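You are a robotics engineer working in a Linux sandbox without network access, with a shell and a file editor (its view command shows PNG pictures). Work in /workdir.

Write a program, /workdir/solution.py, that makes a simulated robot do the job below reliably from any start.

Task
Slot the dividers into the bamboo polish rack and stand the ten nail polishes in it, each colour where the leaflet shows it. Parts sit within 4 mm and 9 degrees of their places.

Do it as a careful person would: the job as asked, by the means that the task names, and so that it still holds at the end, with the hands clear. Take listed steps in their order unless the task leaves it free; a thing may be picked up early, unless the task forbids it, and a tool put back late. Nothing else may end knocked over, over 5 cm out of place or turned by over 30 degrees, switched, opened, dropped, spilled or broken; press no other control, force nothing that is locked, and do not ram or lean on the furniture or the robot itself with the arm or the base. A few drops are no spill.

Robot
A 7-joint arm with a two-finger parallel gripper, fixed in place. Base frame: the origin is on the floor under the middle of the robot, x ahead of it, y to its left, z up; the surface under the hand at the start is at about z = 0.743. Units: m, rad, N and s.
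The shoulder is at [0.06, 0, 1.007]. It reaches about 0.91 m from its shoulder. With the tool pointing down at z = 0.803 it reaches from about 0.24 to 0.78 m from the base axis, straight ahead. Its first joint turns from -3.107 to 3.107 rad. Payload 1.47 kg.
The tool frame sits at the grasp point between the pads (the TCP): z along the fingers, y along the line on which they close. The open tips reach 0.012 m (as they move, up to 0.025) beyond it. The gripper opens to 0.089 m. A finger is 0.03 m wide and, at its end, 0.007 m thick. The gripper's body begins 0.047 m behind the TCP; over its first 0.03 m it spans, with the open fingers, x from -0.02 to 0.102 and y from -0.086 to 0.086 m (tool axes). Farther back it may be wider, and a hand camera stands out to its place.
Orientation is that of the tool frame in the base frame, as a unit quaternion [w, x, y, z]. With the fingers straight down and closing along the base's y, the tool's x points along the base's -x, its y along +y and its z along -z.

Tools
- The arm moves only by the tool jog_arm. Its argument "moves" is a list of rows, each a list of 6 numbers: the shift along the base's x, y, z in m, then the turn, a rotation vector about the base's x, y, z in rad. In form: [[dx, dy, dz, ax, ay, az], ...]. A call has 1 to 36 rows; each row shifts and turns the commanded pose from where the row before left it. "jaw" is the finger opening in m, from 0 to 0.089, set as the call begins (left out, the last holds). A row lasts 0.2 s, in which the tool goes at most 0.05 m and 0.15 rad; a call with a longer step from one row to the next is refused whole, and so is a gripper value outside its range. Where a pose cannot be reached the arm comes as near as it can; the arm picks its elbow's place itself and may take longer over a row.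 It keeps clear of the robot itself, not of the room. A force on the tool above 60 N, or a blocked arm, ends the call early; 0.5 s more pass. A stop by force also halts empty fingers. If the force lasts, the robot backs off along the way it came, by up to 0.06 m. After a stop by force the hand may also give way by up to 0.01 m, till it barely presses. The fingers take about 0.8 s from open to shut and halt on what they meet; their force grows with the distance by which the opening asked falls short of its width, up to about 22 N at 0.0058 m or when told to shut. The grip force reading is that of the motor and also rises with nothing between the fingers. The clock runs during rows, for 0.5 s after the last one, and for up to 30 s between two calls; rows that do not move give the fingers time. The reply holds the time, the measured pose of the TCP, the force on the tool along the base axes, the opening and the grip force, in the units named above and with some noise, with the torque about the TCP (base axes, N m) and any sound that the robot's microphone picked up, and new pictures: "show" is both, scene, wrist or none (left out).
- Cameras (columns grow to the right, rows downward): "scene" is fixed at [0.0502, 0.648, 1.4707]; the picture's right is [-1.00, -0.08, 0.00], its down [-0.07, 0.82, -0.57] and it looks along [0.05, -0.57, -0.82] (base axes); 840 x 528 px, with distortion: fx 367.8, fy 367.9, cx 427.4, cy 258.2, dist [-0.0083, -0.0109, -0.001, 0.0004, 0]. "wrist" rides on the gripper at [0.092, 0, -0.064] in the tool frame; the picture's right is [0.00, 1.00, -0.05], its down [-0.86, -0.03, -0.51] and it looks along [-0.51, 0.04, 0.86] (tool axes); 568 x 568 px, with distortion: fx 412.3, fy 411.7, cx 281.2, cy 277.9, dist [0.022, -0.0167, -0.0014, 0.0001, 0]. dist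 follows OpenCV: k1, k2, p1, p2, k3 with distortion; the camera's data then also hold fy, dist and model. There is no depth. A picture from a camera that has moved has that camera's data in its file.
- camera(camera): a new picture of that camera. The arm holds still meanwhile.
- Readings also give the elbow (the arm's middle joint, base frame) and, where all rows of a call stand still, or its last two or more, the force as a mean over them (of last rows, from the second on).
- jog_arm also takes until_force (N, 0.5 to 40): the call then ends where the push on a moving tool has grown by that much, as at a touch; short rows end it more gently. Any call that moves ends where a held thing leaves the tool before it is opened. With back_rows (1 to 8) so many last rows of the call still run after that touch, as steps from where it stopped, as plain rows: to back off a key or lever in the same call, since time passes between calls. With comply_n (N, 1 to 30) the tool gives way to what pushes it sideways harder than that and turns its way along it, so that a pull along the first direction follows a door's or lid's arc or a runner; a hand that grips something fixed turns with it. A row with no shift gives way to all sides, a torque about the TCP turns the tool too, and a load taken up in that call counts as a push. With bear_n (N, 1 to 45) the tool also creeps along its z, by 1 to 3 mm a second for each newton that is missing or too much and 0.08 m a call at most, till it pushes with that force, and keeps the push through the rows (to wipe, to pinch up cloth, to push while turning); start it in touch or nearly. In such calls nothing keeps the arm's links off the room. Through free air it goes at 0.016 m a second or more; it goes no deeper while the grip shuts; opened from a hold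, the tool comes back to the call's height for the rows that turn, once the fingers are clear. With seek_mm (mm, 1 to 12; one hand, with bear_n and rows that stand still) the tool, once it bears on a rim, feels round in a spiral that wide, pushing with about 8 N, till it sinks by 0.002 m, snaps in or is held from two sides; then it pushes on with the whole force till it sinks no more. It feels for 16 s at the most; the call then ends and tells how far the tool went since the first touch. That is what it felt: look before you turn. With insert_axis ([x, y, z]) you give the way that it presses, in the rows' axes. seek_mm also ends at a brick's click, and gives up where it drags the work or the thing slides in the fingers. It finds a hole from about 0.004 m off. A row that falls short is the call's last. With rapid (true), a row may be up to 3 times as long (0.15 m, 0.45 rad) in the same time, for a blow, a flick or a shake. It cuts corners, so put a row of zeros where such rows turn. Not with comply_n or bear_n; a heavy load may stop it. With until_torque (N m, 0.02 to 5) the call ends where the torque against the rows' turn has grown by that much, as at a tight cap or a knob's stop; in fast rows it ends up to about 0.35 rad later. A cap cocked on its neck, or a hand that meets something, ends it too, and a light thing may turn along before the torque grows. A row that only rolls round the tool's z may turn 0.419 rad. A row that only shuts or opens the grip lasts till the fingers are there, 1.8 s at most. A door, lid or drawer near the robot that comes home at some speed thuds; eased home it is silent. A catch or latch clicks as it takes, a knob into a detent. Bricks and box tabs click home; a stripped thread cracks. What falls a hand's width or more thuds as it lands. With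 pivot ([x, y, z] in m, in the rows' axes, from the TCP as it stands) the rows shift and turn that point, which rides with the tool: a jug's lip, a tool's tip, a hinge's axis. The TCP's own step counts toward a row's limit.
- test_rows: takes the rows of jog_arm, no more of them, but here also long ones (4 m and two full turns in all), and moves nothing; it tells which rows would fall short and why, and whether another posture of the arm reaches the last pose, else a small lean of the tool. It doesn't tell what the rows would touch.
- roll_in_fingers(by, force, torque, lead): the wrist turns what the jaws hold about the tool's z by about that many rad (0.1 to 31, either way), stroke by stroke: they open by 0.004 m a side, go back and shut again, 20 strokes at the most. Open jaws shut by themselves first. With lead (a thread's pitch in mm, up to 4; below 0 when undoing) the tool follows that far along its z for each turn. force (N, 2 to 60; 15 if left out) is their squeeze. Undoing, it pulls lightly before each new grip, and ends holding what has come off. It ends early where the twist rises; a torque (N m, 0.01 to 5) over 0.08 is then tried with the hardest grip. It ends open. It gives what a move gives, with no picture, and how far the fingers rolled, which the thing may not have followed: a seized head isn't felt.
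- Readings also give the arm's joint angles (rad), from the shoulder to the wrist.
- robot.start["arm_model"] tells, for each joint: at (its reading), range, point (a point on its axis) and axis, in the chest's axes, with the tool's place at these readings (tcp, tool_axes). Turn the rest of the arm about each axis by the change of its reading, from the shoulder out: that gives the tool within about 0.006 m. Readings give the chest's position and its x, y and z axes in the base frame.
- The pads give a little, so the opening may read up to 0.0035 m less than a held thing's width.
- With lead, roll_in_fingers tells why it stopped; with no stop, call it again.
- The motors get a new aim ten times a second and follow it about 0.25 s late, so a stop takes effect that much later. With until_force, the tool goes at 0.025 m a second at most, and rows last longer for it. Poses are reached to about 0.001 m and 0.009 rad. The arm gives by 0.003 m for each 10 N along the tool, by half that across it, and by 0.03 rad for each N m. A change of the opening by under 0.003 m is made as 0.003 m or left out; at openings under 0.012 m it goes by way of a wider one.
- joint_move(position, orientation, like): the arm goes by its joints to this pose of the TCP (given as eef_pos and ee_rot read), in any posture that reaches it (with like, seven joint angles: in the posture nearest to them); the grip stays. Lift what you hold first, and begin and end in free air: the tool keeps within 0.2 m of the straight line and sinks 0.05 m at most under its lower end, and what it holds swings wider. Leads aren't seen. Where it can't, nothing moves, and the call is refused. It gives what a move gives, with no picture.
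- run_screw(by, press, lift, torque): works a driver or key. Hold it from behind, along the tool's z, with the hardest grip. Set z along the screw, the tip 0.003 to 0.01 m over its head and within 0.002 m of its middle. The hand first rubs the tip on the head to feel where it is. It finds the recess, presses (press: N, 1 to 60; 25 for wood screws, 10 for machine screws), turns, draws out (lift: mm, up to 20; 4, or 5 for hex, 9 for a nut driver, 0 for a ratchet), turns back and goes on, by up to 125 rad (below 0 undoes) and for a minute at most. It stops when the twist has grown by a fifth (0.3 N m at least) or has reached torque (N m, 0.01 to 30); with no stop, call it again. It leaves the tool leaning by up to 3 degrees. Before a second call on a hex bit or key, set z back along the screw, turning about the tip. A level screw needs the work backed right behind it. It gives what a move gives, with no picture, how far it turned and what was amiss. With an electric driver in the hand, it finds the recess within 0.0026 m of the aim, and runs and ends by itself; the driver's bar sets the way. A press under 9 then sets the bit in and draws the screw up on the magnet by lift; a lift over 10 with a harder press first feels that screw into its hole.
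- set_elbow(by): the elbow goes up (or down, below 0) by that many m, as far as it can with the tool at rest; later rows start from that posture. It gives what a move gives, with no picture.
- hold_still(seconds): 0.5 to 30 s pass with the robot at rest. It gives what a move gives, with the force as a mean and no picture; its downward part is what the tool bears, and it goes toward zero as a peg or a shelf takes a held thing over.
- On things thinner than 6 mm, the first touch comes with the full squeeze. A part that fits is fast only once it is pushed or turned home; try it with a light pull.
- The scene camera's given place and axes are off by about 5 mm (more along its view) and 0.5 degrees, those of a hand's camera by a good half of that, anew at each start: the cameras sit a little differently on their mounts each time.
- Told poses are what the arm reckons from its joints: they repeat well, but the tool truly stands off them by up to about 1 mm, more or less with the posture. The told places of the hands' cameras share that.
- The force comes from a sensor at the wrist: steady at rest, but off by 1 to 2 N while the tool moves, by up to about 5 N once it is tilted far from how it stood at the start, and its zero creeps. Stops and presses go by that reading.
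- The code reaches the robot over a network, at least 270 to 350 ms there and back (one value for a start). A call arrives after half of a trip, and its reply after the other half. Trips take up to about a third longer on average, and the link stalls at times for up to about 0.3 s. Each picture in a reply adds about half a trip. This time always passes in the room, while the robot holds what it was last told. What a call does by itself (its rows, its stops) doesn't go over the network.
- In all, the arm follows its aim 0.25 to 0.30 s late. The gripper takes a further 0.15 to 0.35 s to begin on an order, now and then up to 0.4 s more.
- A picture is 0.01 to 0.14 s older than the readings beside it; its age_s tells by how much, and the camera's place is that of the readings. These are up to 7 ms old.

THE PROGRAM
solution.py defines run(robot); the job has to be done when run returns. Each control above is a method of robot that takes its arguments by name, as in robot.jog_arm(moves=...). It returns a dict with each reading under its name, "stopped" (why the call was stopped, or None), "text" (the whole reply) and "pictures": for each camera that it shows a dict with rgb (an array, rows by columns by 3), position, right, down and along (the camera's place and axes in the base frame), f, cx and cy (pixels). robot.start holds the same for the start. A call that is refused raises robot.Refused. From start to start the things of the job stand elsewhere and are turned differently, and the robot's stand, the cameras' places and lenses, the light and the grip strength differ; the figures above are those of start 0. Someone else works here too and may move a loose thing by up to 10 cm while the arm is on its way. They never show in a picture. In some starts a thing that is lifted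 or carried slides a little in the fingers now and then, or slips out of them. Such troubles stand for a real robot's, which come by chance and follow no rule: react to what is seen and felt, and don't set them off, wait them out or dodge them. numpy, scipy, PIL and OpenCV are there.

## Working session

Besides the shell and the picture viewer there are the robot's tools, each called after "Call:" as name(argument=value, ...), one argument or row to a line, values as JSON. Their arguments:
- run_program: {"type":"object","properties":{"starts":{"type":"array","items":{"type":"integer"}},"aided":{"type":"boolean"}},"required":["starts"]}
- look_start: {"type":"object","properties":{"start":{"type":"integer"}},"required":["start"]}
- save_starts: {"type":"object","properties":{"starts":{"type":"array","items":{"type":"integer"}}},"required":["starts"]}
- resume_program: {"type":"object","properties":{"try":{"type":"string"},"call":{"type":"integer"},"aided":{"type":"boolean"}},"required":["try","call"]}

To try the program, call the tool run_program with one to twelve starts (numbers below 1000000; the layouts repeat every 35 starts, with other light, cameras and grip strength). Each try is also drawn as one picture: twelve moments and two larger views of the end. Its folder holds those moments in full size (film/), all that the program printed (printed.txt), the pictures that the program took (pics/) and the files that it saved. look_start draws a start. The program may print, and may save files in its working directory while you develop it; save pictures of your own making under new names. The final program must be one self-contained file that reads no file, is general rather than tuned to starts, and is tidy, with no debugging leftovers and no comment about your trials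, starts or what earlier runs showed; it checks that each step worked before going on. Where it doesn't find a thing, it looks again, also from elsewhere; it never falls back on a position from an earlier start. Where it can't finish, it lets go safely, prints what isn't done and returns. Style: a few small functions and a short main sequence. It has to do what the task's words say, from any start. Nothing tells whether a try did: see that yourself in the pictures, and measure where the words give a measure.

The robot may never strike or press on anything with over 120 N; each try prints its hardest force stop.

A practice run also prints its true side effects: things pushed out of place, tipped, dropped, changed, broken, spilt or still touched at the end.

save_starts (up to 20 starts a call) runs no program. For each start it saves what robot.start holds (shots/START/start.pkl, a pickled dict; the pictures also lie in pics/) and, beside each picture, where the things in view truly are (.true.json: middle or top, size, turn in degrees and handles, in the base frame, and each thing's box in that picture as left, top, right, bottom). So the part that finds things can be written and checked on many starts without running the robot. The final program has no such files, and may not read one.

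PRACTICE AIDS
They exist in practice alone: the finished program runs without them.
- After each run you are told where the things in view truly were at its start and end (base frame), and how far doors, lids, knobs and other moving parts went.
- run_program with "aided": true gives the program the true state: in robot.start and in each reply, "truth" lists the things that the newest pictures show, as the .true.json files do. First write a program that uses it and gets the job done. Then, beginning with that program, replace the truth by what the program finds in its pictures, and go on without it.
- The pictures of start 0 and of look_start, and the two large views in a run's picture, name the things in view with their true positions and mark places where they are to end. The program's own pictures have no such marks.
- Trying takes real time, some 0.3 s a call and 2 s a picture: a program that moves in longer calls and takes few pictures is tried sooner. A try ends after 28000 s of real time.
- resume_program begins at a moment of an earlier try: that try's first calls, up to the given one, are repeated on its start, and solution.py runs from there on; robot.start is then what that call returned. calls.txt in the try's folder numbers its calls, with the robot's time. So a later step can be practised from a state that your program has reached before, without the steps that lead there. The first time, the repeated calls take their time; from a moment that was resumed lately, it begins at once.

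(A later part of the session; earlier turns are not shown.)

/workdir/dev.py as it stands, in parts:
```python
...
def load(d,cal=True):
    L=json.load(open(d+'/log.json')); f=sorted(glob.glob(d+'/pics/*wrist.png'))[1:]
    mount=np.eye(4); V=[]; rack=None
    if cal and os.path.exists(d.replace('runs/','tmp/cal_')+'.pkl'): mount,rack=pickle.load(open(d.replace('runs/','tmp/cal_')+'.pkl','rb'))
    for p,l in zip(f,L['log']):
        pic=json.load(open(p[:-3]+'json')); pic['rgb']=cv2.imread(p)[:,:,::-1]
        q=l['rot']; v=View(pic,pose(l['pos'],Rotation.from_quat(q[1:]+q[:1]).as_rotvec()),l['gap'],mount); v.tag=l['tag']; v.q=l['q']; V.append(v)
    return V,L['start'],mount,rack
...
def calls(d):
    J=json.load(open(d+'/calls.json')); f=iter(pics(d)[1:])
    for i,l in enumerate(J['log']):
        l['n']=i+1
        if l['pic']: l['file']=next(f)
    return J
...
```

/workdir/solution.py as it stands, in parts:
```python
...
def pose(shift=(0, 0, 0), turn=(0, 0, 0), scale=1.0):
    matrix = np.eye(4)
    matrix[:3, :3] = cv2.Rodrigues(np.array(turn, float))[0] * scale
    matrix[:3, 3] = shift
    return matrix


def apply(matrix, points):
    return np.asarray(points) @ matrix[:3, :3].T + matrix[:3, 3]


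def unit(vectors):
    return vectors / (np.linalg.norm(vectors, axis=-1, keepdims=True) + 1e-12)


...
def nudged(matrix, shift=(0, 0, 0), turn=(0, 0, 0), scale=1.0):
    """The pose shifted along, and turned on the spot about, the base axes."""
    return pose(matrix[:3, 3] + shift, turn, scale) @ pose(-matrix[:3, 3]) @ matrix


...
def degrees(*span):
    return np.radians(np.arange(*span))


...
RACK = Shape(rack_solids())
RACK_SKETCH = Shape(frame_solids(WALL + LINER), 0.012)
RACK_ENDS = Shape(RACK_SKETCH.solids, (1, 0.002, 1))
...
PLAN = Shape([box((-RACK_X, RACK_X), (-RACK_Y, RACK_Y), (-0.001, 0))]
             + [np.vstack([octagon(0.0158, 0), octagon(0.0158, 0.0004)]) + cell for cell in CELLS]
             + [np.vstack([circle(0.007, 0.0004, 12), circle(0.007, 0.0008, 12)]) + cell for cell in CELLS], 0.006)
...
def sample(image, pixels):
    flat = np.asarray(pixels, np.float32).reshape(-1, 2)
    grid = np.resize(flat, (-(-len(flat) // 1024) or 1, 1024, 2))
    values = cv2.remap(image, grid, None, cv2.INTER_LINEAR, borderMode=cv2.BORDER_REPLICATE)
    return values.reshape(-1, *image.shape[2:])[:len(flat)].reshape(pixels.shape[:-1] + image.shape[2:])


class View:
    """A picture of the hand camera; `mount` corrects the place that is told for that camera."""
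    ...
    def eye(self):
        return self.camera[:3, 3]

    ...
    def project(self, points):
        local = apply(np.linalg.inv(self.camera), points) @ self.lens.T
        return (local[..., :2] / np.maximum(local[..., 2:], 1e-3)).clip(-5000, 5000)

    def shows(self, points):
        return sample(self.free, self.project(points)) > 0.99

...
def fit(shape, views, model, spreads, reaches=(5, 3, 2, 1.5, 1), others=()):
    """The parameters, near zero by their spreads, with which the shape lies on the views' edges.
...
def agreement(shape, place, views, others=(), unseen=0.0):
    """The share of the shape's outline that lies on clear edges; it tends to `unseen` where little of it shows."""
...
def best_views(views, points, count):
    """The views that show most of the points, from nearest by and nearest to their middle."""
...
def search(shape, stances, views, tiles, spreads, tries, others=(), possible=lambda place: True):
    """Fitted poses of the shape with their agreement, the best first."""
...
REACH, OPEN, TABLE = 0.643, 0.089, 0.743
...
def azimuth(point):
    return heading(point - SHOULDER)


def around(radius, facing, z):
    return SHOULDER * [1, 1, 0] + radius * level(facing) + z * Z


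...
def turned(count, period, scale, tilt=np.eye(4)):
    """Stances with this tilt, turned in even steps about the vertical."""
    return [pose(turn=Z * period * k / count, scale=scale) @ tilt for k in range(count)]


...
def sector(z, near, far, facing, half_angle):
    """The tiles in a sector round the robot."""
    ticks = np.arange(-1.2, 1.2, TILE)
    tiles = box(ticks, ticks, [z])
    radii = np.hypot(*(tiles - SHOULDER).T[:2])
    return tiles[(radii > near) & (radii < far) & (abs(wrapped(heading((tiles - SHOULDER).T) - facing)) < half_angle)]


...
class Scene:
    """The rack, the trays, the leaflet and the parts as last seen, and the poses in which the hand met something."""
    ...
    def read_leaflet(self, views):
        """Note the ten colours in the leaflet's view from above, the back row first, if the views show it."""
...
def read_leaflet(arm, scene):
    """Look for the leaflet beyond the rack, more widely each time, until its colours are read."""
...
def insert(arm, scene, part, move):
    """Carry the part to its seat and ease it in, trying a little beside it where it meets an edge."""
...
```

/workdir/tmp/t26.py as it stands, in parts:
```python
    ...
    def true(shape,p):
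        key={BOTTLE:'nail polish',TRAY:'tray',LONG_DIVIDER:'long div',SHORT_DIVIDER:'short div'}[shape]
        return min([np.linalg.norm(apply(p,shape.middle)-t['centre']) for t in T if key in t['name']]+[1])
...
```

View /workdir/runs/023_start609/film.png

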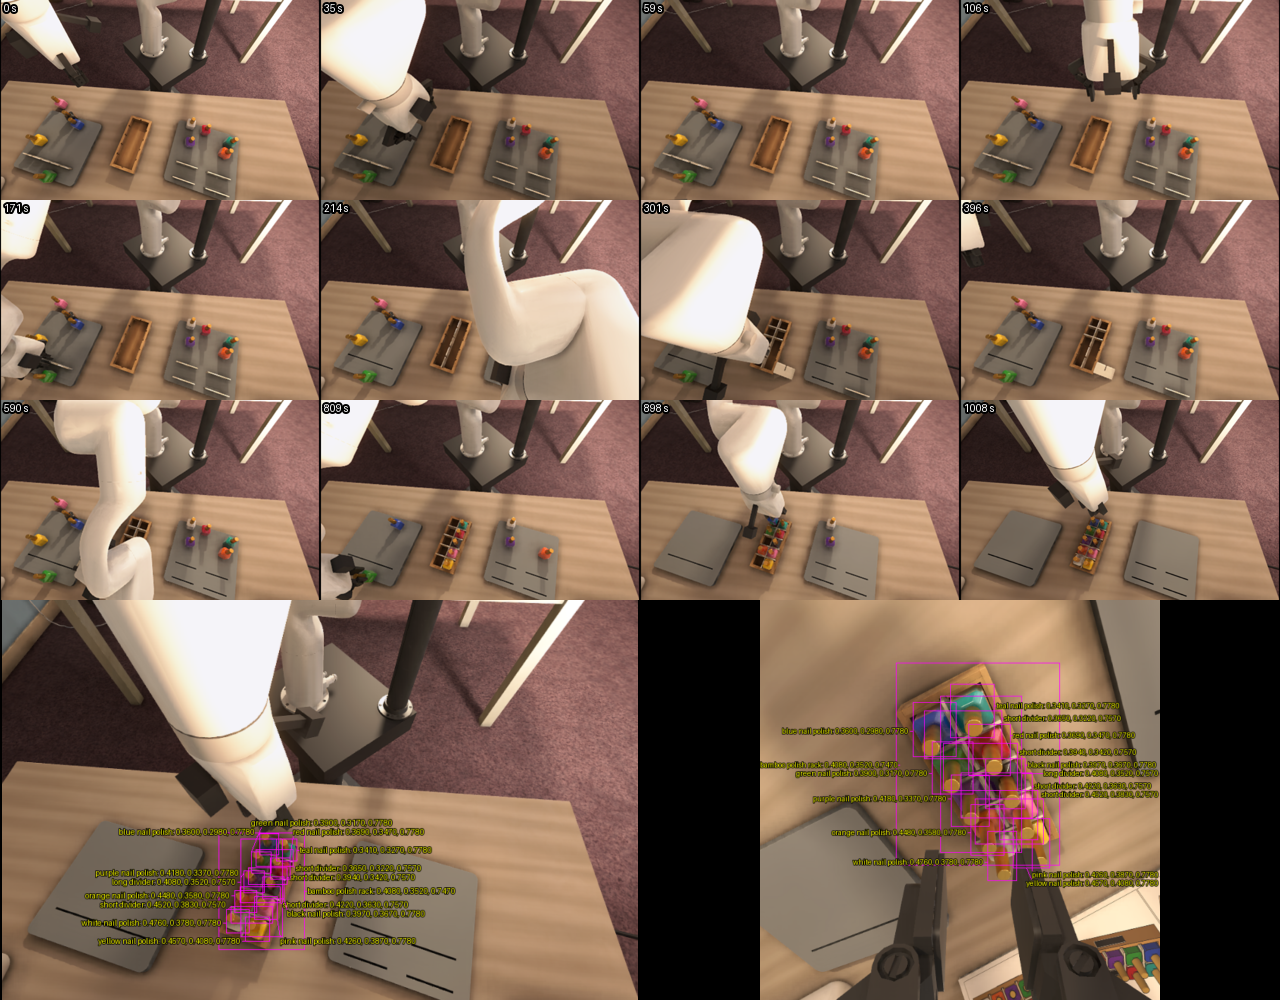

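```bash
cd /workdir && cat > tmp/end023.py <<'EOF'
import numpy as np
E={
603:"644 -229 757 -87;644 -229 768 93;645 -248 768 -177;643 -210 768 -177;648 -286 768 -177;642 -173 768 -177;659 -153 790 93;661 -191 790 3;664 -228 790 -87;665 -265 790 3;667 -303 790 -177;623 -155 790 -87;624 -193 790 -178;626 -230 790 -176;627 -267 790 92;629 -305 790 -88",
604:"570 348 763 75;569 348 775 -105;564 330 775 165;574 367 775 165;554 292 775 165;584 405 775 165;531 278 797 75;541 316 797 166;550 354 797 164;561 391 797 165;571 429 797 -105;568 268 797 74;579 304 797 165;589 343 797 164;599 381 797 75;609 419 797 -15",
605:"469 210 764 -30;469 211 776 150;485 201 776 -120;454 220 776 60;518 182 776 -120;421 238 776 60;414 264 797 -120;447 245 797 150;480 227 797 -119;512 208 797 -30;545 190 797 -30;396 232 797 60;428 213 797 -119;461 195 797 -121;494 176 797 150;526 157 797 151",
606:"581 372 759 50;581 372 771 50;568 357 771 140;594 387 771 -40;544 327 771 140;619 417 771 140;516 325 793 -40;541 355 793 -39;565 386 793 51;591 415 793 -40;616 444 793 51;546 300 793 141;572 330 793 -130;596 359 793 -39;621 389 793 49;646 420 793 55",
607:"628 303 753 -39;629 304 763 141;586 338 763 51;643 292 763 -129;614 315 763 51;671 270 763 51;584 363 784 -39;612 340 784 -39;639 318 784 51;669 295 784 -129;696 272 784 -40;561 336 784 141;589 312 784 -39;617 290 784 -130;644 267 784 51;673 244 784 -38",
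608:"467 273 749 -97;467 273 759 -97;466 256 759 174;473 323 759 -7;462 222 759 -6;469 290 759 -7;491 338 779 173;488 305 779 173;484 270 779 -97;481 237 779 173;477 204 779 83;459 342 779 -97;454 307 779 83;450 275 779 -7;446 241 779 -7;443 206 779 -96",
609:"408 352 747 35;408 352 757 -145;452 383 757 125;422 363 757 -55;394 342 757 125;365 322 757 125;341 327 778 124;369 347 778 -55;397 367 778 125;426 387 778 126;457 408 778 35;360 298 778 124;390 317 778 -54;418 337 778 126;448 358 778 -55;476 378 778 35",
610:"479 351 754 -36;480 351 766 144;434 384 766 54;526 318 766 54;495 340 766 54;465 362 766 54;431 411 787 54;461 388 787 144;491 366 787 54;522 345 787 -35;551 323 787 -36;408 380 787 144;439 358 787 -35;469 336 787 -127;499 314 787 144;530 292 787 144",
611:"624 354 757 -133;625 354 768 -133;588 314 768 -43;662 394 768 -43;613 341 768 -43;637 367 768 -42;687 396 789 138;663 369 789 137;639 342 789 -42;614 315 789 -43;590 289 789 47;661 420 789 -133;636 393 789 -42;612 366 789 -132;587 340 789 137;562 312 789 137",
612:"483 287 750 8;484 288 761 -172;501 290 761 -82;536 295 761 -82;466 285 761 98;432 281 761 98;412 296 781 -172;447 300 781 8;481 306 781 -172;516 310 781 98;549 315 781 -172;418 261 781 -84;452 266 781 -83;487 271 781 8;521 276 781 4;554 280 781 -83",
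613:"574 216 747 -61;575 217 758 -61;600 171 758 -151;583 201 758 -151;549 263 758 29;566 232 758 29;554 286 778 -61;574 255 778 120;591 225 778 29;607 195 778 120;626 163 778 -151;525 270 778 -150;543 238 778 -60;560 208 778 29;578 177 778 28;594 148 778 29",
614:"585 380 749 -7;585 381 759 173;638 375 759 84;533 387 759 83;603 379 759 -97;568 383 759 83;517 406 780 83;553 403 780 174;588 398 780 -6;623 395 780 -96;657 390 780 83;513 372 780 -6;548 368 780 83;583 362 780 175;619 360 780 83;654 355 780 173"}
def check(E):
  for k,t in E.items():
    A=np.array([[float(v) for v in r.split()] for r in t.split(';')]); a=np.radians(A[0,3])
    R=np.array([[np.cos(a),np.sin(a),0],[-np.sin(a),np.cos(a),0],[0,0,1]]); P=(A[1:,:3]-A[0,:3])@R.T
    P[1:5]=P[1:5][np.argsort(P[1:5,0])]
    W=np.array([(0,0,11)]+[(36.65*c,0,11) for c in(-1.5,-.5,.5,1.5)]+[(36.65*c,36.65*r,31.9) for r in(.5,-.5) for c in range(-2,3)])
    s=(P*W).sum()/(W*W).sum(); e=np.linalg.norm(P-s*W,axis=1); d=abs((A[1:,3]-A[0,3]+45)%90-45)
    print(k,'scale %.3f worst %.1f mm %d deg'%(s,e.max(),d.max()))
if __name__=='__main__': check(E)
EOF
python3 tmp/end023.py; for d in runs/023_*; do echo $d; grep -v -E "^[0-9]+ [0-9.]+ s (joint_move|jog_arm|camera)$" $d/calls.txt | sed -E 's/^[0-9]+ [0-9.]+ s //' | cut -c1-70 | sed -E 's/[0-9.]+/N/g' | sort | uniq -c; done
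```

```text
603 scale 1.025 worst 1.7 mm 1 deg
604 scale 1.067 worst 1.5 mm 1 deg
605 scale 1.026 worst 2.1 mm 1 deg
606 scale 1.065 worst 1.8 mm 5 deg
607 scale 0.983 worst 1.8 mm 1 deg
608 scale 0.928 worst 2.0 mm 1 deg
609 scale 0.965 worst 1.6 mm 1 deg
610 scale 1.026 worst 1.9 mm 1 deg
611 scale 0.993 worst 2.5 mm 1 deg
612 scale 0.952 worst 2.1 mm 4 deg
613 scale 0.962 worst 2.6 mm 1 deg
614 scale 0.965 worst 2.1 mm 2 deg
runs/023_start603
runs/023_start604
runs/023_start605
runs/023_start606
runs/023_start607
runs/023_start608
runs/023_start609
runs/023_start610
runs/023_start611
runs/023_start612
runs/023_start613
runs/023_start614
```

```bash
cd /workdir && for s in 603 604 605 606 607 609 610 611 613 614; do echo -n "$s: "; python3 - <<EOF
import re
L=[l.split() for l in open('runs/023_start$s/calls.txt')]
t=''.join({'joint_move':'J','jog_arm':'g','camera':'C'}[l[3]] for l in L)
print([(m.start()+1,m.end(), t[max(0,m.start()-14):m.start()]) for m in re.finditer(r'(g?J+gC){8,}',t)])
EOF
done; ls runs/023_start604/pics | head -5; ls runs/023_start604/pics | wc -l
```

```text
603: [(1, 85, ''), (94, 146, 'gCgJgCgCgggggg')]
604: [(1, 85, ''), (282, 334, 'ggggJgCgCggggg')]
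605: [(1, 85, '')]
606: [(1, 127, ''), (325, 377, 'ggggJgCgCggggg')]
607: [(1, 85, '')]
609: [(1, 91, ''), (163, 251, 'gggJgCgCgggggJ')]
610: [(1, 91, ''), (393, 445, 'ggggJgCgCggggg')]
611: [(1, 85, '')]
613: [(1, 110, '')]
614: [(1, 91, '')]
000_scene.json
000_scene.png
000_wrist.json
000_wrist.png
003_wrist.json
222
```

```bash
cd /workdir && python3 - <<'EOF'
import glob,cv2,numpy as np,os
def pic(s,n):
    im=cv2.imread(f'runs/023_start{s}/pics/{n:03d}_wrist.png'); im=cv2.resize(im,(300,300)); cv2.putText(im,f'{s}:{n}',(5,20),0,0.6,(0,255,255),2); return im
def nums(s): return sorted(int(os.path.basename(p)[:3]) for p in glob.glob(f'runs/023_start{s}/pics/*_wrist.png'))
rows=[]
for s,a,b in((604,282,334),(606,325,377),(610,393,445),(609,163,251)):
    N=nums(s); before=[n for n in N if n<a][-2:]; after=[n for n in N if n>=b-1][:3]
    rows.append(np.hstack([pic(s,n) for n in before+after]))
cv2.imwrite('tmp/m023.jpg',np.vstack(rows))
EOF
for s in 604:272:284 606:315:327 610:383:395 609:152:165; do IFS=: read a b c <<< $s; sed -n "${b},${c}p" runs/023_start$a/calls.txt | tr '\n' ';'; echo; done
```

```text
272 490.9 s joint_move;273 492.8 s jog_arm;274 493.1 s camera;275 494.9 s jog_arm;276 495.3 s camera;277 496.6 s jog_arm;278 499.9 s jog_arm;279 501.3 s jog_arm;280 503.1 s jog_arm;281 505.2 s jog_arm;282 506.5 s jog_arm;283 511.0 s joint_move;284 512.0 s jog_arm;
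315 579.1 s joint_move;316 580.2 s jog_arm;317 580.5 s camera;318 582.4 s jog_arm;319 582.8 s camera;320 584.1 s jog_arm;321 587.4 s jog_arm;322 588.9 s jog_arm;323 590.7 s jog_arm;324 592.3 s jog_arm;325 594.0 s jog_arm;326 597.8 s joint_move;327 598.9 s jog_arm;
383 679.9 s joint_move;384 681.0 s jog_arm;385 681.4 s camera;386 683.3 s jog_arm;387 683.6 s camera;388 685.1 s jog_arm;389 688.4 s jog_arm;390 690.1 s jog_arm;391 691.8 s jog_arm;392 693.6 s jog_arm;393 695.2 s jog_arm;394 700.1 s joint_move;395 701.2 s jog_arm;
152 274.2 s joint_move;153 275.3 s jog_arm;154 275.6 s camera;155 278.4 s jog_arm;156 278.8 s camera;157 280.2 s jog_arm;158 283.5 s jog_arm;159 285.0 s jog_arm;160 286.7 s jog_arm;161 288.8 s jog_arm;162 290.7 s joint_move;163 292.4 s jog_arm;164 296.7 s joint_move;165 297.8 s jog_arm;
```

View /workdir/tmp/m023.jpg

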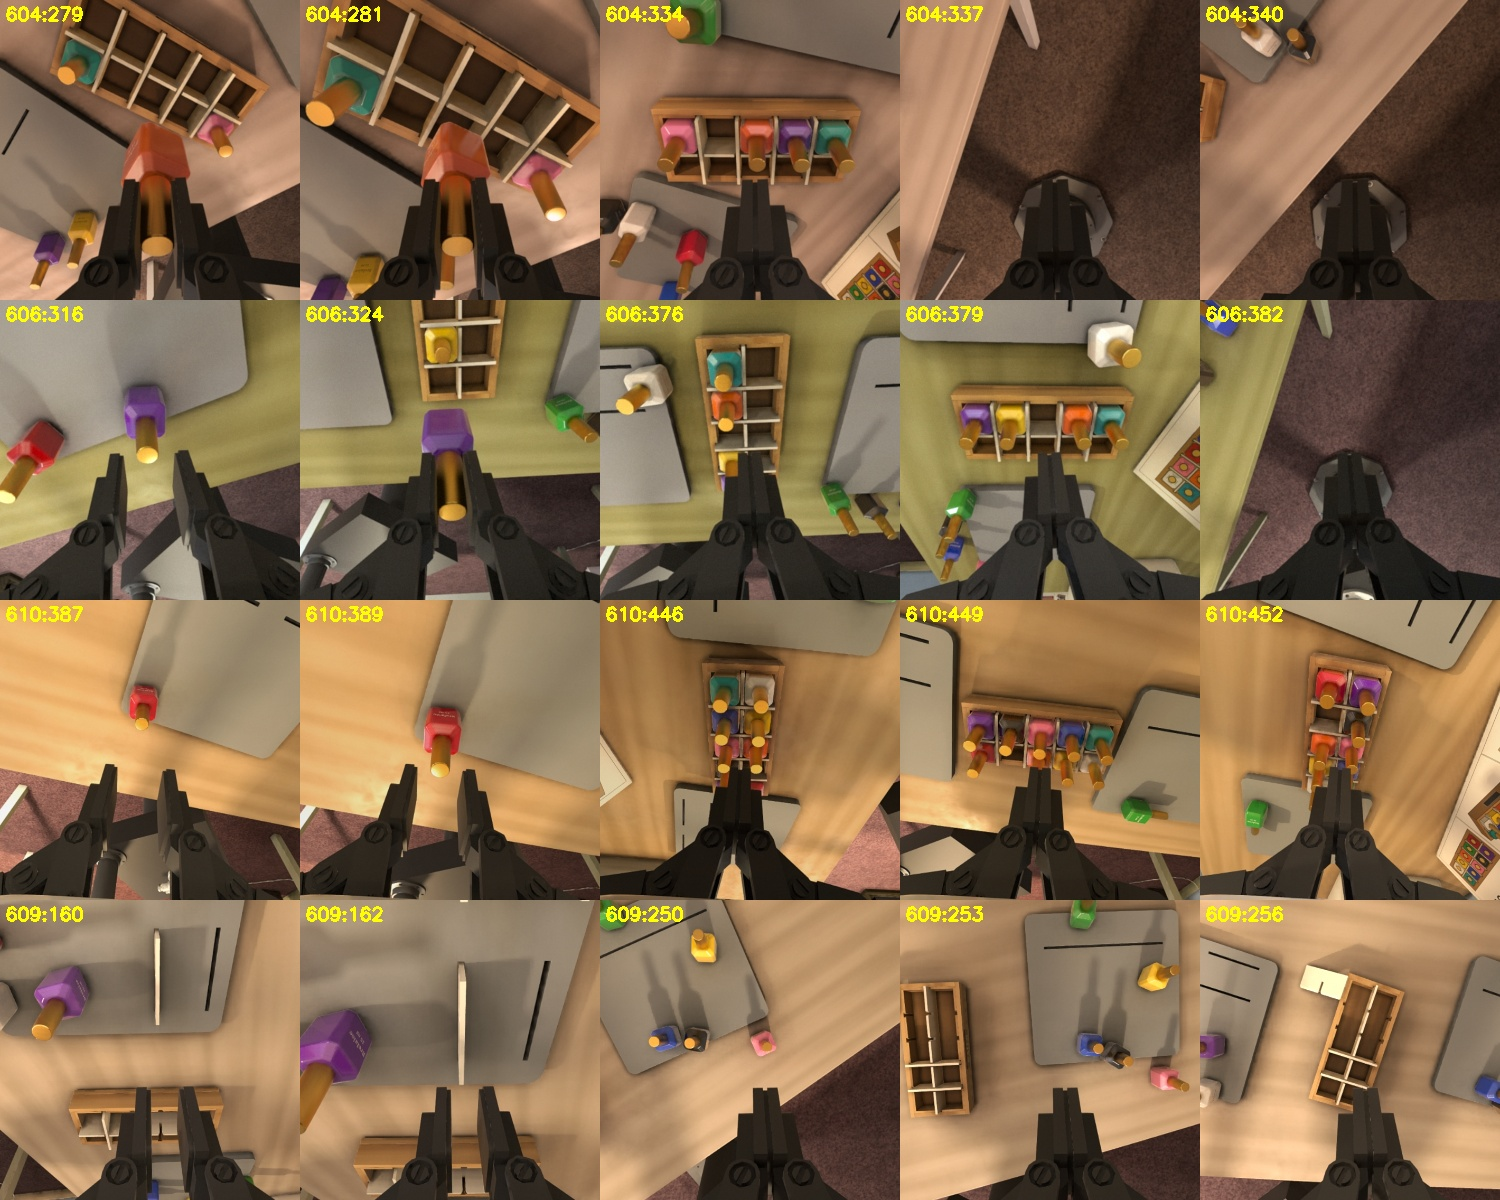

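```bash
cd /workdir && python3 - <<'EOF'
import glob,cv2,numpy as np,os
def files(s): return sorted(glob.glob(f'runs/023_start{s}/pics/*_wrist.png'))[1:]
def cams(s): return [int(l.split()[0]) for l in open(f'runs/023_start{s}/calls.txt') if 'camera' in l]
def pic(s,n):
    im=cv2.imread(files(s)[cams(s).index(n)]); im=cv2.resize(im,(280,280)); cv2.putText(im,f'{s}:{n}',(5,20),0,0.6,(0,255,255),2); return im
rows=[]
for s,a,b in((604,282,334),(606,325,377),(610,393,445),(609,163,251)):
    N=cams(s); print(len(N),len(files(s))); before=[n for n in N if n<a][-1:]+[n for n in N if n>a][:1]; after=[n for n in N if n>=b-1][:3]
    rows.append(np.hstack([pic(s,n) for n in before+after]))
cv2.imwrite('tmp/m023.jpg',np.vstack(rows))
for s in (607,613,611,614,606):
    L=[l.split() for l in open(f'runs/023_start{s}/calls.txt')]
    t=''.join({'joint_move':'J','jog_arm':'g','camera':'C'}[l[3]] for l in L)
    print(s,t.replace('gJgCgCgggggJgCgCggggg','.').replace('JgCJgCJgC','~'))
EOF
```

```text
109 109
123 123
114 114
126 126
607 ~~~~~~~~~.........g.g....ggJgCgCgggggJgCgggggg.g~JgCg
613 ~~JgCJgCg~~~~~~~~~gJgCgCgggggJJgJgCgCgggggg.............gJgCgCgggggJgCgggggggJgCgCgggggJgCgggggg.g~JgCg
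611 ~~~~~~~~~.gJgCgCgggggJgJJgCgCggggg...g....ggJgCgCgggggJJgCgCgggggg.....g~JgCg
614 ~~~~~~~~~JgCJgC.g...g...........g~JgCg
606 ~~~~~~~~~~~~~JgCJgC....gJgCgCgggggJJgCgCggggg....gJgCgCgggggg~~~~~JgC.g.g....g~JgCg
```

```bash
cd /workdir && cat > tmp/leaf.py <<'EOF'
import sys,glob,json,cv2,numpy as np
sys.path.insert(0,'/workdir'); sys.path.insert(0,'/workdir/tmp')
import solution as S
from end023 import E
def view(p):
    j=json.load(open(p[:-4]+'.json')); j=dict(j); j['rgb']=cv2.imread(p)[...,::-1]
    return S.View(j,S.pose((5,5,5)),0.01,np.eye(4)) if 'position' in j else None
p=sorted(glob.glob('runs/023_start603/pics/*_wrist.png'))[3]; print(open(p[:-4]+'.json').read()[:500])
EOF
python3 tmp/leaf.py
```

```text
{"position": [0.6457, -0.2266, 1.1169], "right": [-0.4426, -0.8964, -0.0212], "down": [-0.881, 0.4392, -0.1758], "along": [0.1669, -0.0591, -0.9842], "f": 403.5, "cx": 301.0, "cy": 280.8, "fy": 404.9, "dist": [0.0258, -0.0138, 0.0025, 0.0006, 0], "model": "radial", "age_s": 0.032}
```

View /workdir/tmp/m023.jpg

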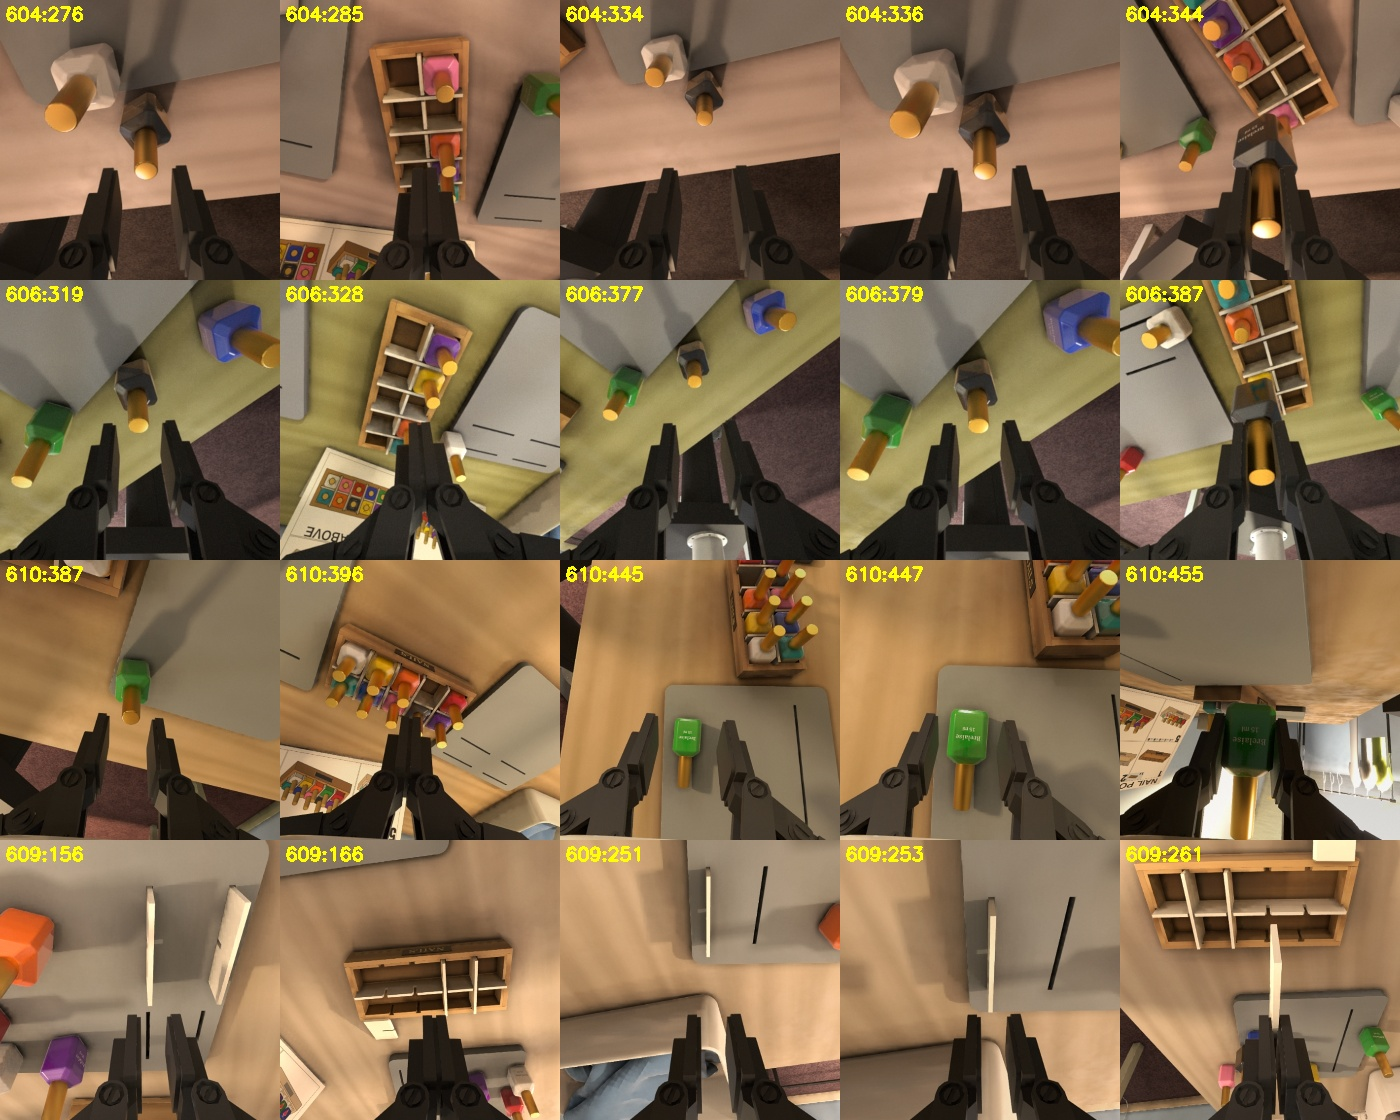

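```bash
cd /workdir && cat > tmp/leaf.py <<'EOF'
import sys,glob,json,cv2,numpy as np
sys.path.insert(0,'/workdir'); sys.path.insert(0,'/workdir/tmp')
import solution as S
from end023 import E
def view(p):
    j=json.load(open(p[:-4]+'.json')); j['rgb']=cv2.imread(p)[...,::-1]
    return S.View(j,S.pose((5,5,5)),0.01,np.eye(4))
def flat(v,T,z):
    xs,ys=np.meshgrid(np.linspace(-.125,.125,250),np.linspace(.075,-.085,160))
    return S.sample(v.rgb,v.project(S.apply(T,np.dstack([xs,ys,xs*0+z]))))[...,::-1].copy()
tiles=[]
for s,t in E.items():
    F=sorted(glob.glob(f'runs/023_start{s}/pics/*_wrist.png'))[1:]
    r=[float(x) for x in t.split(';')[0].split()]; rack=S.pose(np.array(r[:3])/1000-S.Z*.017,S.Z*np.radians(r[3]))
    sc=S.Scene(rack); V=[view(p) for p in F[7:16]]
    for v in V: v.free[4:-4,4:-4]=1; v.free[330:,150:420]=0
    sc.read_leaflet(V)
    if sc.things:
        P=sc.things[0].pose; a=flat(max(V,key=lambda v:S.agreement(S.PLAN,P,[v])*v.shows(S.apply(P,S.PLAN.corners)).mean()),P,0)
    else: a=np.zeros((160,250,3),np.uint8)
    W=[view(p) for p in F[-4:]]; v=min(W,key=lambda v:S.apply(np.linalg.inv(rack),v.eye)[1]); b=flat(v,rack,0.04)
    cv2.putText(a,str(s),(3,18),0,0.6,(0,0,255),2); tiles.append(np.hstack([a,b,np.zeros((160,8,3),np.uint8)]))
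cv2.imwrite('tmp/leaf.jpg',np.vstack([np.hstack(tiles[i:i+3]) for i in range(0,12,3)]),[1,92])
EOF
python3 tmp/leaf.py
```

```text
(no output)
```

View /workdir/tmp/leaf.jpg

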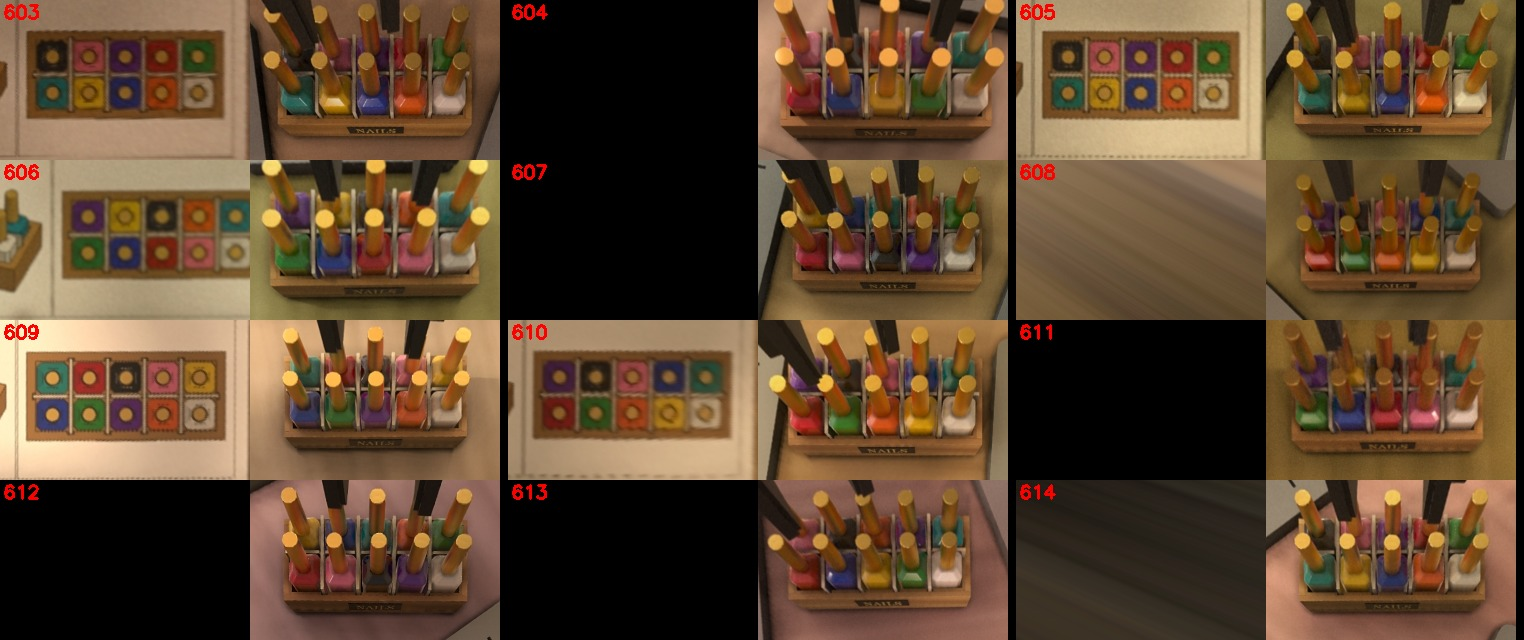

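```bash
cd /workdir && python3 - <<'EOF'
s=open('tmp/leaf.py').read()
a=s.index("    sc=S.Scene(rack)"); b=s.index("    W=[view")
s=s[:a]+'''    best=(0,np.zeros((160,250,3),np.uint8))
    for p in F[8:14]:
        sc=S.Scene(rack); v=view(p); v.free[4:-4,4:-4]=1; sc.read_leaflet([v])
        if sc.things:
            P=sc.things[0].pose; q=S.agreement(S.PLAN,P,[v])*v.shows(S.apply(P,S.PLAN.corners)).mean()
            if q>best[0]: best=(q,flat(v,P,0))
    a=best[1]
'''+s[b:]
open('tmp/leaf.py','w').write(s)
EOF
python3 tmp/leaf.py
```

```text
(no output)
```

View /workdir/tmp/leaf.jpg

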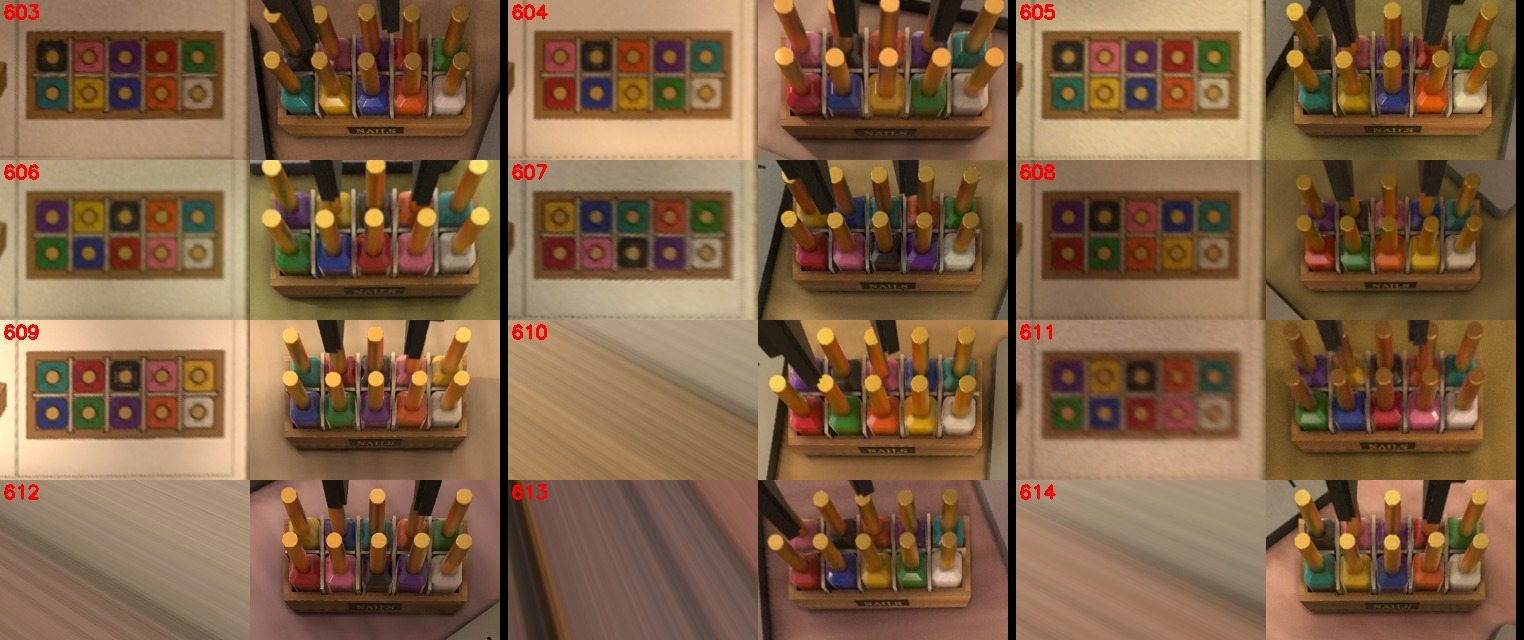

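```bash
cd /workdir && cat > tmp/leaf2.py <<'EOF'
import sys,glob,json,cv2,numpy as np
sys.path.insert(0,'/workdir'); sys.path.insert(0,'/workdir/tmp')
import solution as S
from end023 import E
exec(open('tmp/leaf.py').read().split('tiles=[]')[0])
tiles_=[]
for s,t in E.items():
    F=sorted(glob.glob(f'runs/023_start{s}/pics/*_wrist.png'))[1:]
    r=[float(x) for x in t.split(';')[0].split()]; rack=S.pose(np.array(r[:3])/1000-S.Z*.017,S.Z*np.radians(r[3])); sc=S.Scene(rack)
    def miss(p,turn):
        j=json.load(open(p[:-4]+'.json')); return np.linalg.norm(np.array(j['position'])+.4*np.array(j['along'])-S.around(.88,sc.facing+turn,sc.table+.06))
    k=min(range(7,30),key=lambda k:sum(miss(F[k+i],t) for i,t in enumerate((.1,-.1,-.25))))
    V=[view(p) for p in F[k:k+3]]
    for v in V: v.free[4:-4,4:-4]=1
    propped=S.pose(turn=S.X*S.PLAN_TILT,scale=S.PLAN_SCALE)
    st=[S.pose(turn=S.Z*(sc.facing+t))@propped for t in S.degrees(-138,-40,8)]
    tl=S.sector(sc.table+.06,.6,1.2,sc.facing,.7)
    slant=lambda P:max([S.unit(v.eye-P[:3,3])@S.unit(P[:3,2]) for v in S.best_views(V,S.apply(P,S.PLAN.corners),4)] or [9])
    R=S.search(S.PLAN,st,V,tl,(0.02,0.02,0.003,0.03,0.03,0.1,0.01),12)
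    far=[(round(a,2),round(slant(P),2)) for a,P in R if np.linalg.norm((P-R[0][1])[:3,3])>.01][:2]
    print(s,k,'best %.2f slant %.2f'%(R[0][0],slant(R[0][1])),'others',np.array(far).tolist(),'least possible slant %.2f'%min(slant(S.pose(t)@q) for t in tl for q in (st[0],st[-1])))
    P=R[0][1]; a=flat(S.best_views(V,S.apply(P,S.PLAN.corners),1)[0],P,0)
    W=[view(p) for p in F[-4:]]; v=min(W,key=lambda v:S.apply(np.linalg.inv(rack),v.eye)[1]); b=flat(v,rack,0.04)
    cv2.putText(a,str(s),(3,18),0,0.6,(0,0,255),2); tiles_.append(np.hstack([a,b,np.zeros((160,8,3),np.uint8)]))
cv2.imwrite('tmp/leaf.jpg',np.vstack([np.hstack(tiles_[i:i+3]) for i in range(0,12,3)]),[1,92])
EOF
python3 tmp/leaf2.py
```

```text
603 8 best 0.85 slant 0.83 others [[0.75, 0.86], [0.72, 0.8]] least possible slant -0.30
604 8 best 0.84 slant 0.86 others [[0.72, 0.88], [0.69, 0.83]] least possible slant -0.32
605 8 best 0.80 slant 0.84 others [[0.67, 0.85], [0.66, 0.82]] least possible slant -0.29
606 10 best 0.86 slant 0.89 others [[0.75, 0.9], [0.75, 0.9]] least possible slant -0.29
607 8 best 0.84 slant 0.86 others [[0.74, 0.88], [0.71, 0.88]] least possible slant -0.26
608 8 best 0.80 slant 0.78 others [[0.65, 0.75], [0.65, 0.75]] least possible slant -0.28
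609 10 best 0.80 slant 0.74 others [[0.67, 0.72], [0.66, 0.76]] least possible slant -0.32
610 10 best 0.84 slant 0.74 others [[0.71, 0.7], [0.71, 0.7]] least possible slant -0.33
611 8 best 0.85 slant 0.79 others [[0.68, 0.81], [0.68, 0.81]] least possible slant -0.29
612 8 best 0.79 slant 0.76 others [[0.6, 0.81], [0.6, 0.0]] least possible slant -0.33
613 16 best 0.80 slant 0.84 others [[0.68, 0.86], [0.67, 0.81]] least possible slant -0.31
614 10 best 0.86 slant 0.92 others [[0.72, 0.93], [0.71, 0.93]] least possible slant -0.29
```

View /workdir/tmp/leaf.jpg

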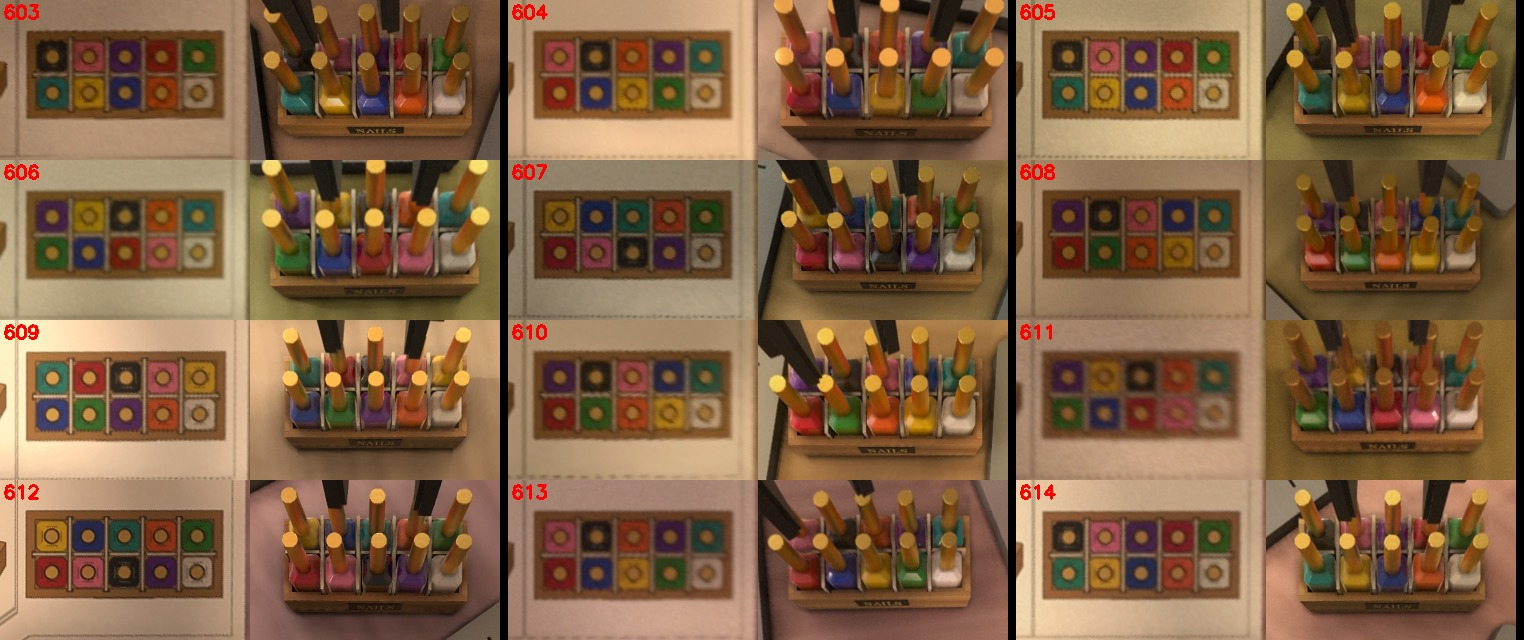

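```bash
cd /workdir; python3 - <<'EOF'
import glob,cv2,numpy as np,os
F=sorted(glob.glob('runs/023_start613/pics/*_wrist.png'))[1:17]
I=[cv2.resize(cv2.imread(f),(200,200)) for f in F]
cv2.imwrite('tmp/m023.jpg',np.vstack([np.hstack(I[:8]),np.hstack(I[8:])]))
EOF
```

```text
(no output)
```

Call:
save_starts(
  starts=[613],
)

```text
shots/613: start.pkl, pics/000_scene.true.json, pics/000_wrist.true.json
```

```bash
cd /workdir && ls -la tmp/m023.jpg shots/613 && cmp solution.py tmp/solution_v5_final.py && echo same
```

```text
-rw-r--r-- 1 agent agent 207130 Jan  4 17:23 tmp/m023.jpg

shots/613:
total 2260
drwxr-xr-x  3 agent agent    4096 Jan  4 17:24 .
drwxr-xr-x 47 agent agent    4096 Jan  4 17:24 ..
drwxr-xr-x  2 agent agent    4096 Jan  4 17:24 pics
-rw-r--r--  1 agent agent 2301351 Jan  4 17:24 start.pkl
same
```

View /workdir/tmp/m023.jpg

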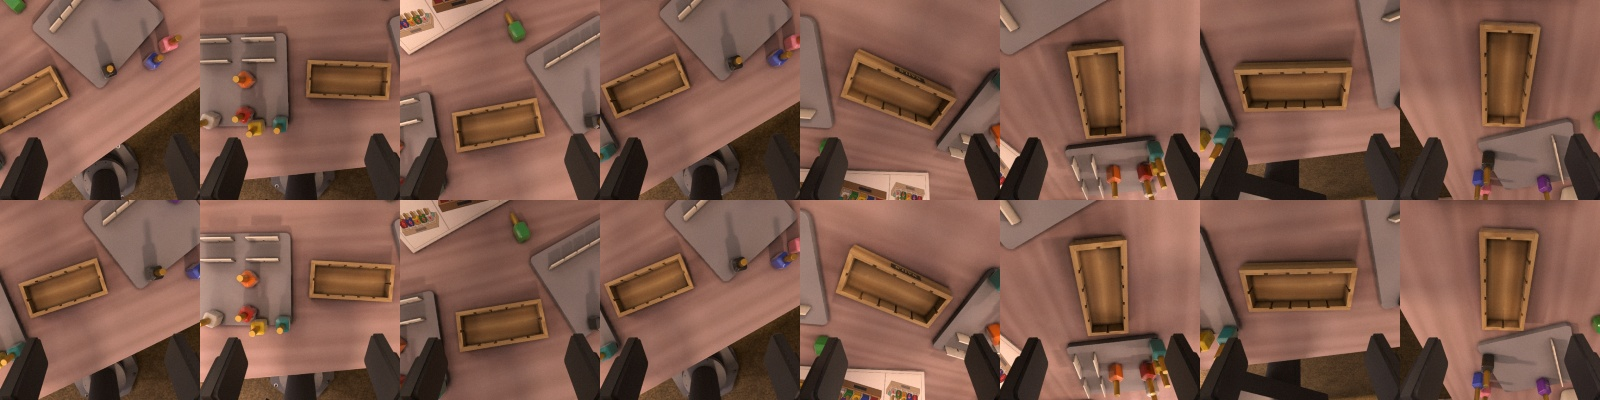

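```bash
cd /workdir && cat > tmp/meas.py <<'EOF'
import sys,glob,json,cv2,numpy as np
sys.path.insert(0,'/workdir'); sys.path.insert(0,'/workdir/tmp')
from solution import *
from end023 import E
def view(p,mount):
    j=json.load(open(p[:-4]+'.json')); j['rgb']=cv2.imread(p)[...,::-1]
    v=View(j,pose((5,5,5)),0.01,mount); v.free[4:-4,4:-4]=1; v.free[340:,:170]=0; v.free[340:,400:]=0; return v
def measure(F,rack):
    mount=np.eye(4); views=[view(p,mount) for p in F]
    def model(x,view): return nudged(rack, x[:3], Z * x[3], 1 + x[4]), view.camera @ pose(x[5:8], x[8:])
    x=fit(RACK,views,model,[0.01]*3+[0.05,0.03]+[0.003]*3+[0.005]*3,(14,12,10,8,6,4,3,2,1.5,1,1))
    R=model(x,views[0])[0]; mount[:]=pose(x[5:8],x[8:]); G=(views[:3],views[3:5],views[5:])
    return R,min(agreement(RACK,R,g) for g in G),min(agreement(RACK_ENDS,R,g) for g in G),np.linalg.norm(x[5:8])
for s,t in E.items():
    F=sorted(glob.glob(f'runs/023_start{s}/pics/*_wrist.png'))[1:]
    k={606:10,609:10,610:10,613:8,614:10}.get(s,8)
    r=[float(x) for x in t.split(';')[0].split()]; true=pose(np.array(r[:3])/1000-Z*.017,Z*np.radians(r[3]))
    stances=[q for sc in (0.94,0.98,1.02,1.06) for q in turned(30,np.pi,sc)]
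    sc,rough=search(RACK_SKETCH,stances,[view(F[k-8],np.eye(4))],sector(TABLE,.3,.85,azimuth(true[:3,3]),.35),(0.01,0.01,0,0,0,0.1,0.05),10)[0]
    out=f'{s} rough {sc:.2f} {np.linalg.norm((rough-true)[:2,3])*1000:.0f}mm'
    for P in [rough]+[true@pose(X*d) for d in (.012,.022,.036)]:
        R,a,e,m=measure(F[k-7:k],P); out+=f' | off {np.linalg.norm((R-true)[:3,3])*1000:4.1f} all {a:.2f} ends {e:.2f}'
    print(out,flush=True)
EOF
python3 tmp/meas.py
```

```text
603 rough 0.79 1mm | off  0.8 all 0.79 ends 0.80 | off  0.8 all 0.79 ends 0.80 | off 12.8 all 0.48 ends 0.23 | off 37.9 all 0.51 ends 0.18
604 rough 0.69 5mm | off  1.6 all 0.73 ends 0.72 | off  1.6 all 0.73 ends 0.72 | off  9.8 all 0.46 ends 0.32 | off 39.0 all 0.46 ends 0.09
605 rough 0.78 1mm | off  1.6 all 0.80 ends 0.78 | off  1.6 all 0.80 ends 0.78 | off 18.3 all 0.47 ends 0.23 | off 38.6 all 0.54 ends 0.19
606 rough 0.71 2mm | off  1.0 all 0.71 ends 0.72 | off  1.0 all 0.71 ends 0.72 | off  6.5 all 0.55 ends 0.29 | off 39.6 all 0.45 ends 0.11
607 rough 0.71 5mm | off  1.2 all 0.78 ends 0.78 | off  1.2 all 0.78 ends 0.77 | off 21.9 all 0.45 ends 0.22 | off 36.3 all 0.52 ends 0.14
608 rough 0.66 3mm | off  1.3 all 0.72 ends 0.75 | off  1.3 all 0.72 ends 0.75 | off  6.0 all 0.52 ends 0.30 | off 34.4 all 0.48 ends 0.10
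609 rough 0.78 3mm | off  2.5 all 0.79 ends 0.79 | off  2.5 all 0.79 ends 0.79 | off 33.4 all 0.50 ends 0.10 | off 33.4 all 0.50 ends 0.10
610 rough 0.71 5mm | off  1.2 all 0.79 ends 0.78 | off  1.2 all 0.79 ends 0.78 | off 14.6 all 0.48 ends 0.19 | off 32.8 all 0.45 ends 0.12
611 rough 0.66 5mm | off  0.8 all 0.72 ends 0.69 | off  0.8 all 0.72 ends 0.69 | off 18.0 all 0.44 ends 0.20 | off 36.5 all 0.47 ends 0.13
612 rough 0.71 6mm | off  1.8 all 0.81 ends 0.81 | off  1.8 all 0.81 ends 0.81 | off  7.0 all 0.56 ends 0.28 | off 34.8 all 0.51 ends 0.08
613 rough 0.74 10mm | off  1.8 all 0.75 ends 0.72 | off  1.8 all 0.75 ends 0.73 | off 16.5 all 0.29 ends 0.18 | off 33.6 all 0.47 ends 0.13
614 rough 0.74 3mm | off  0.7 all 0.75 ends 0.79 | off  0.7 all 0.75 ends 0.79 | off  8.4 all 0.52 ends 0.38 | off 34.8 all 0.47 ends 0.09
```

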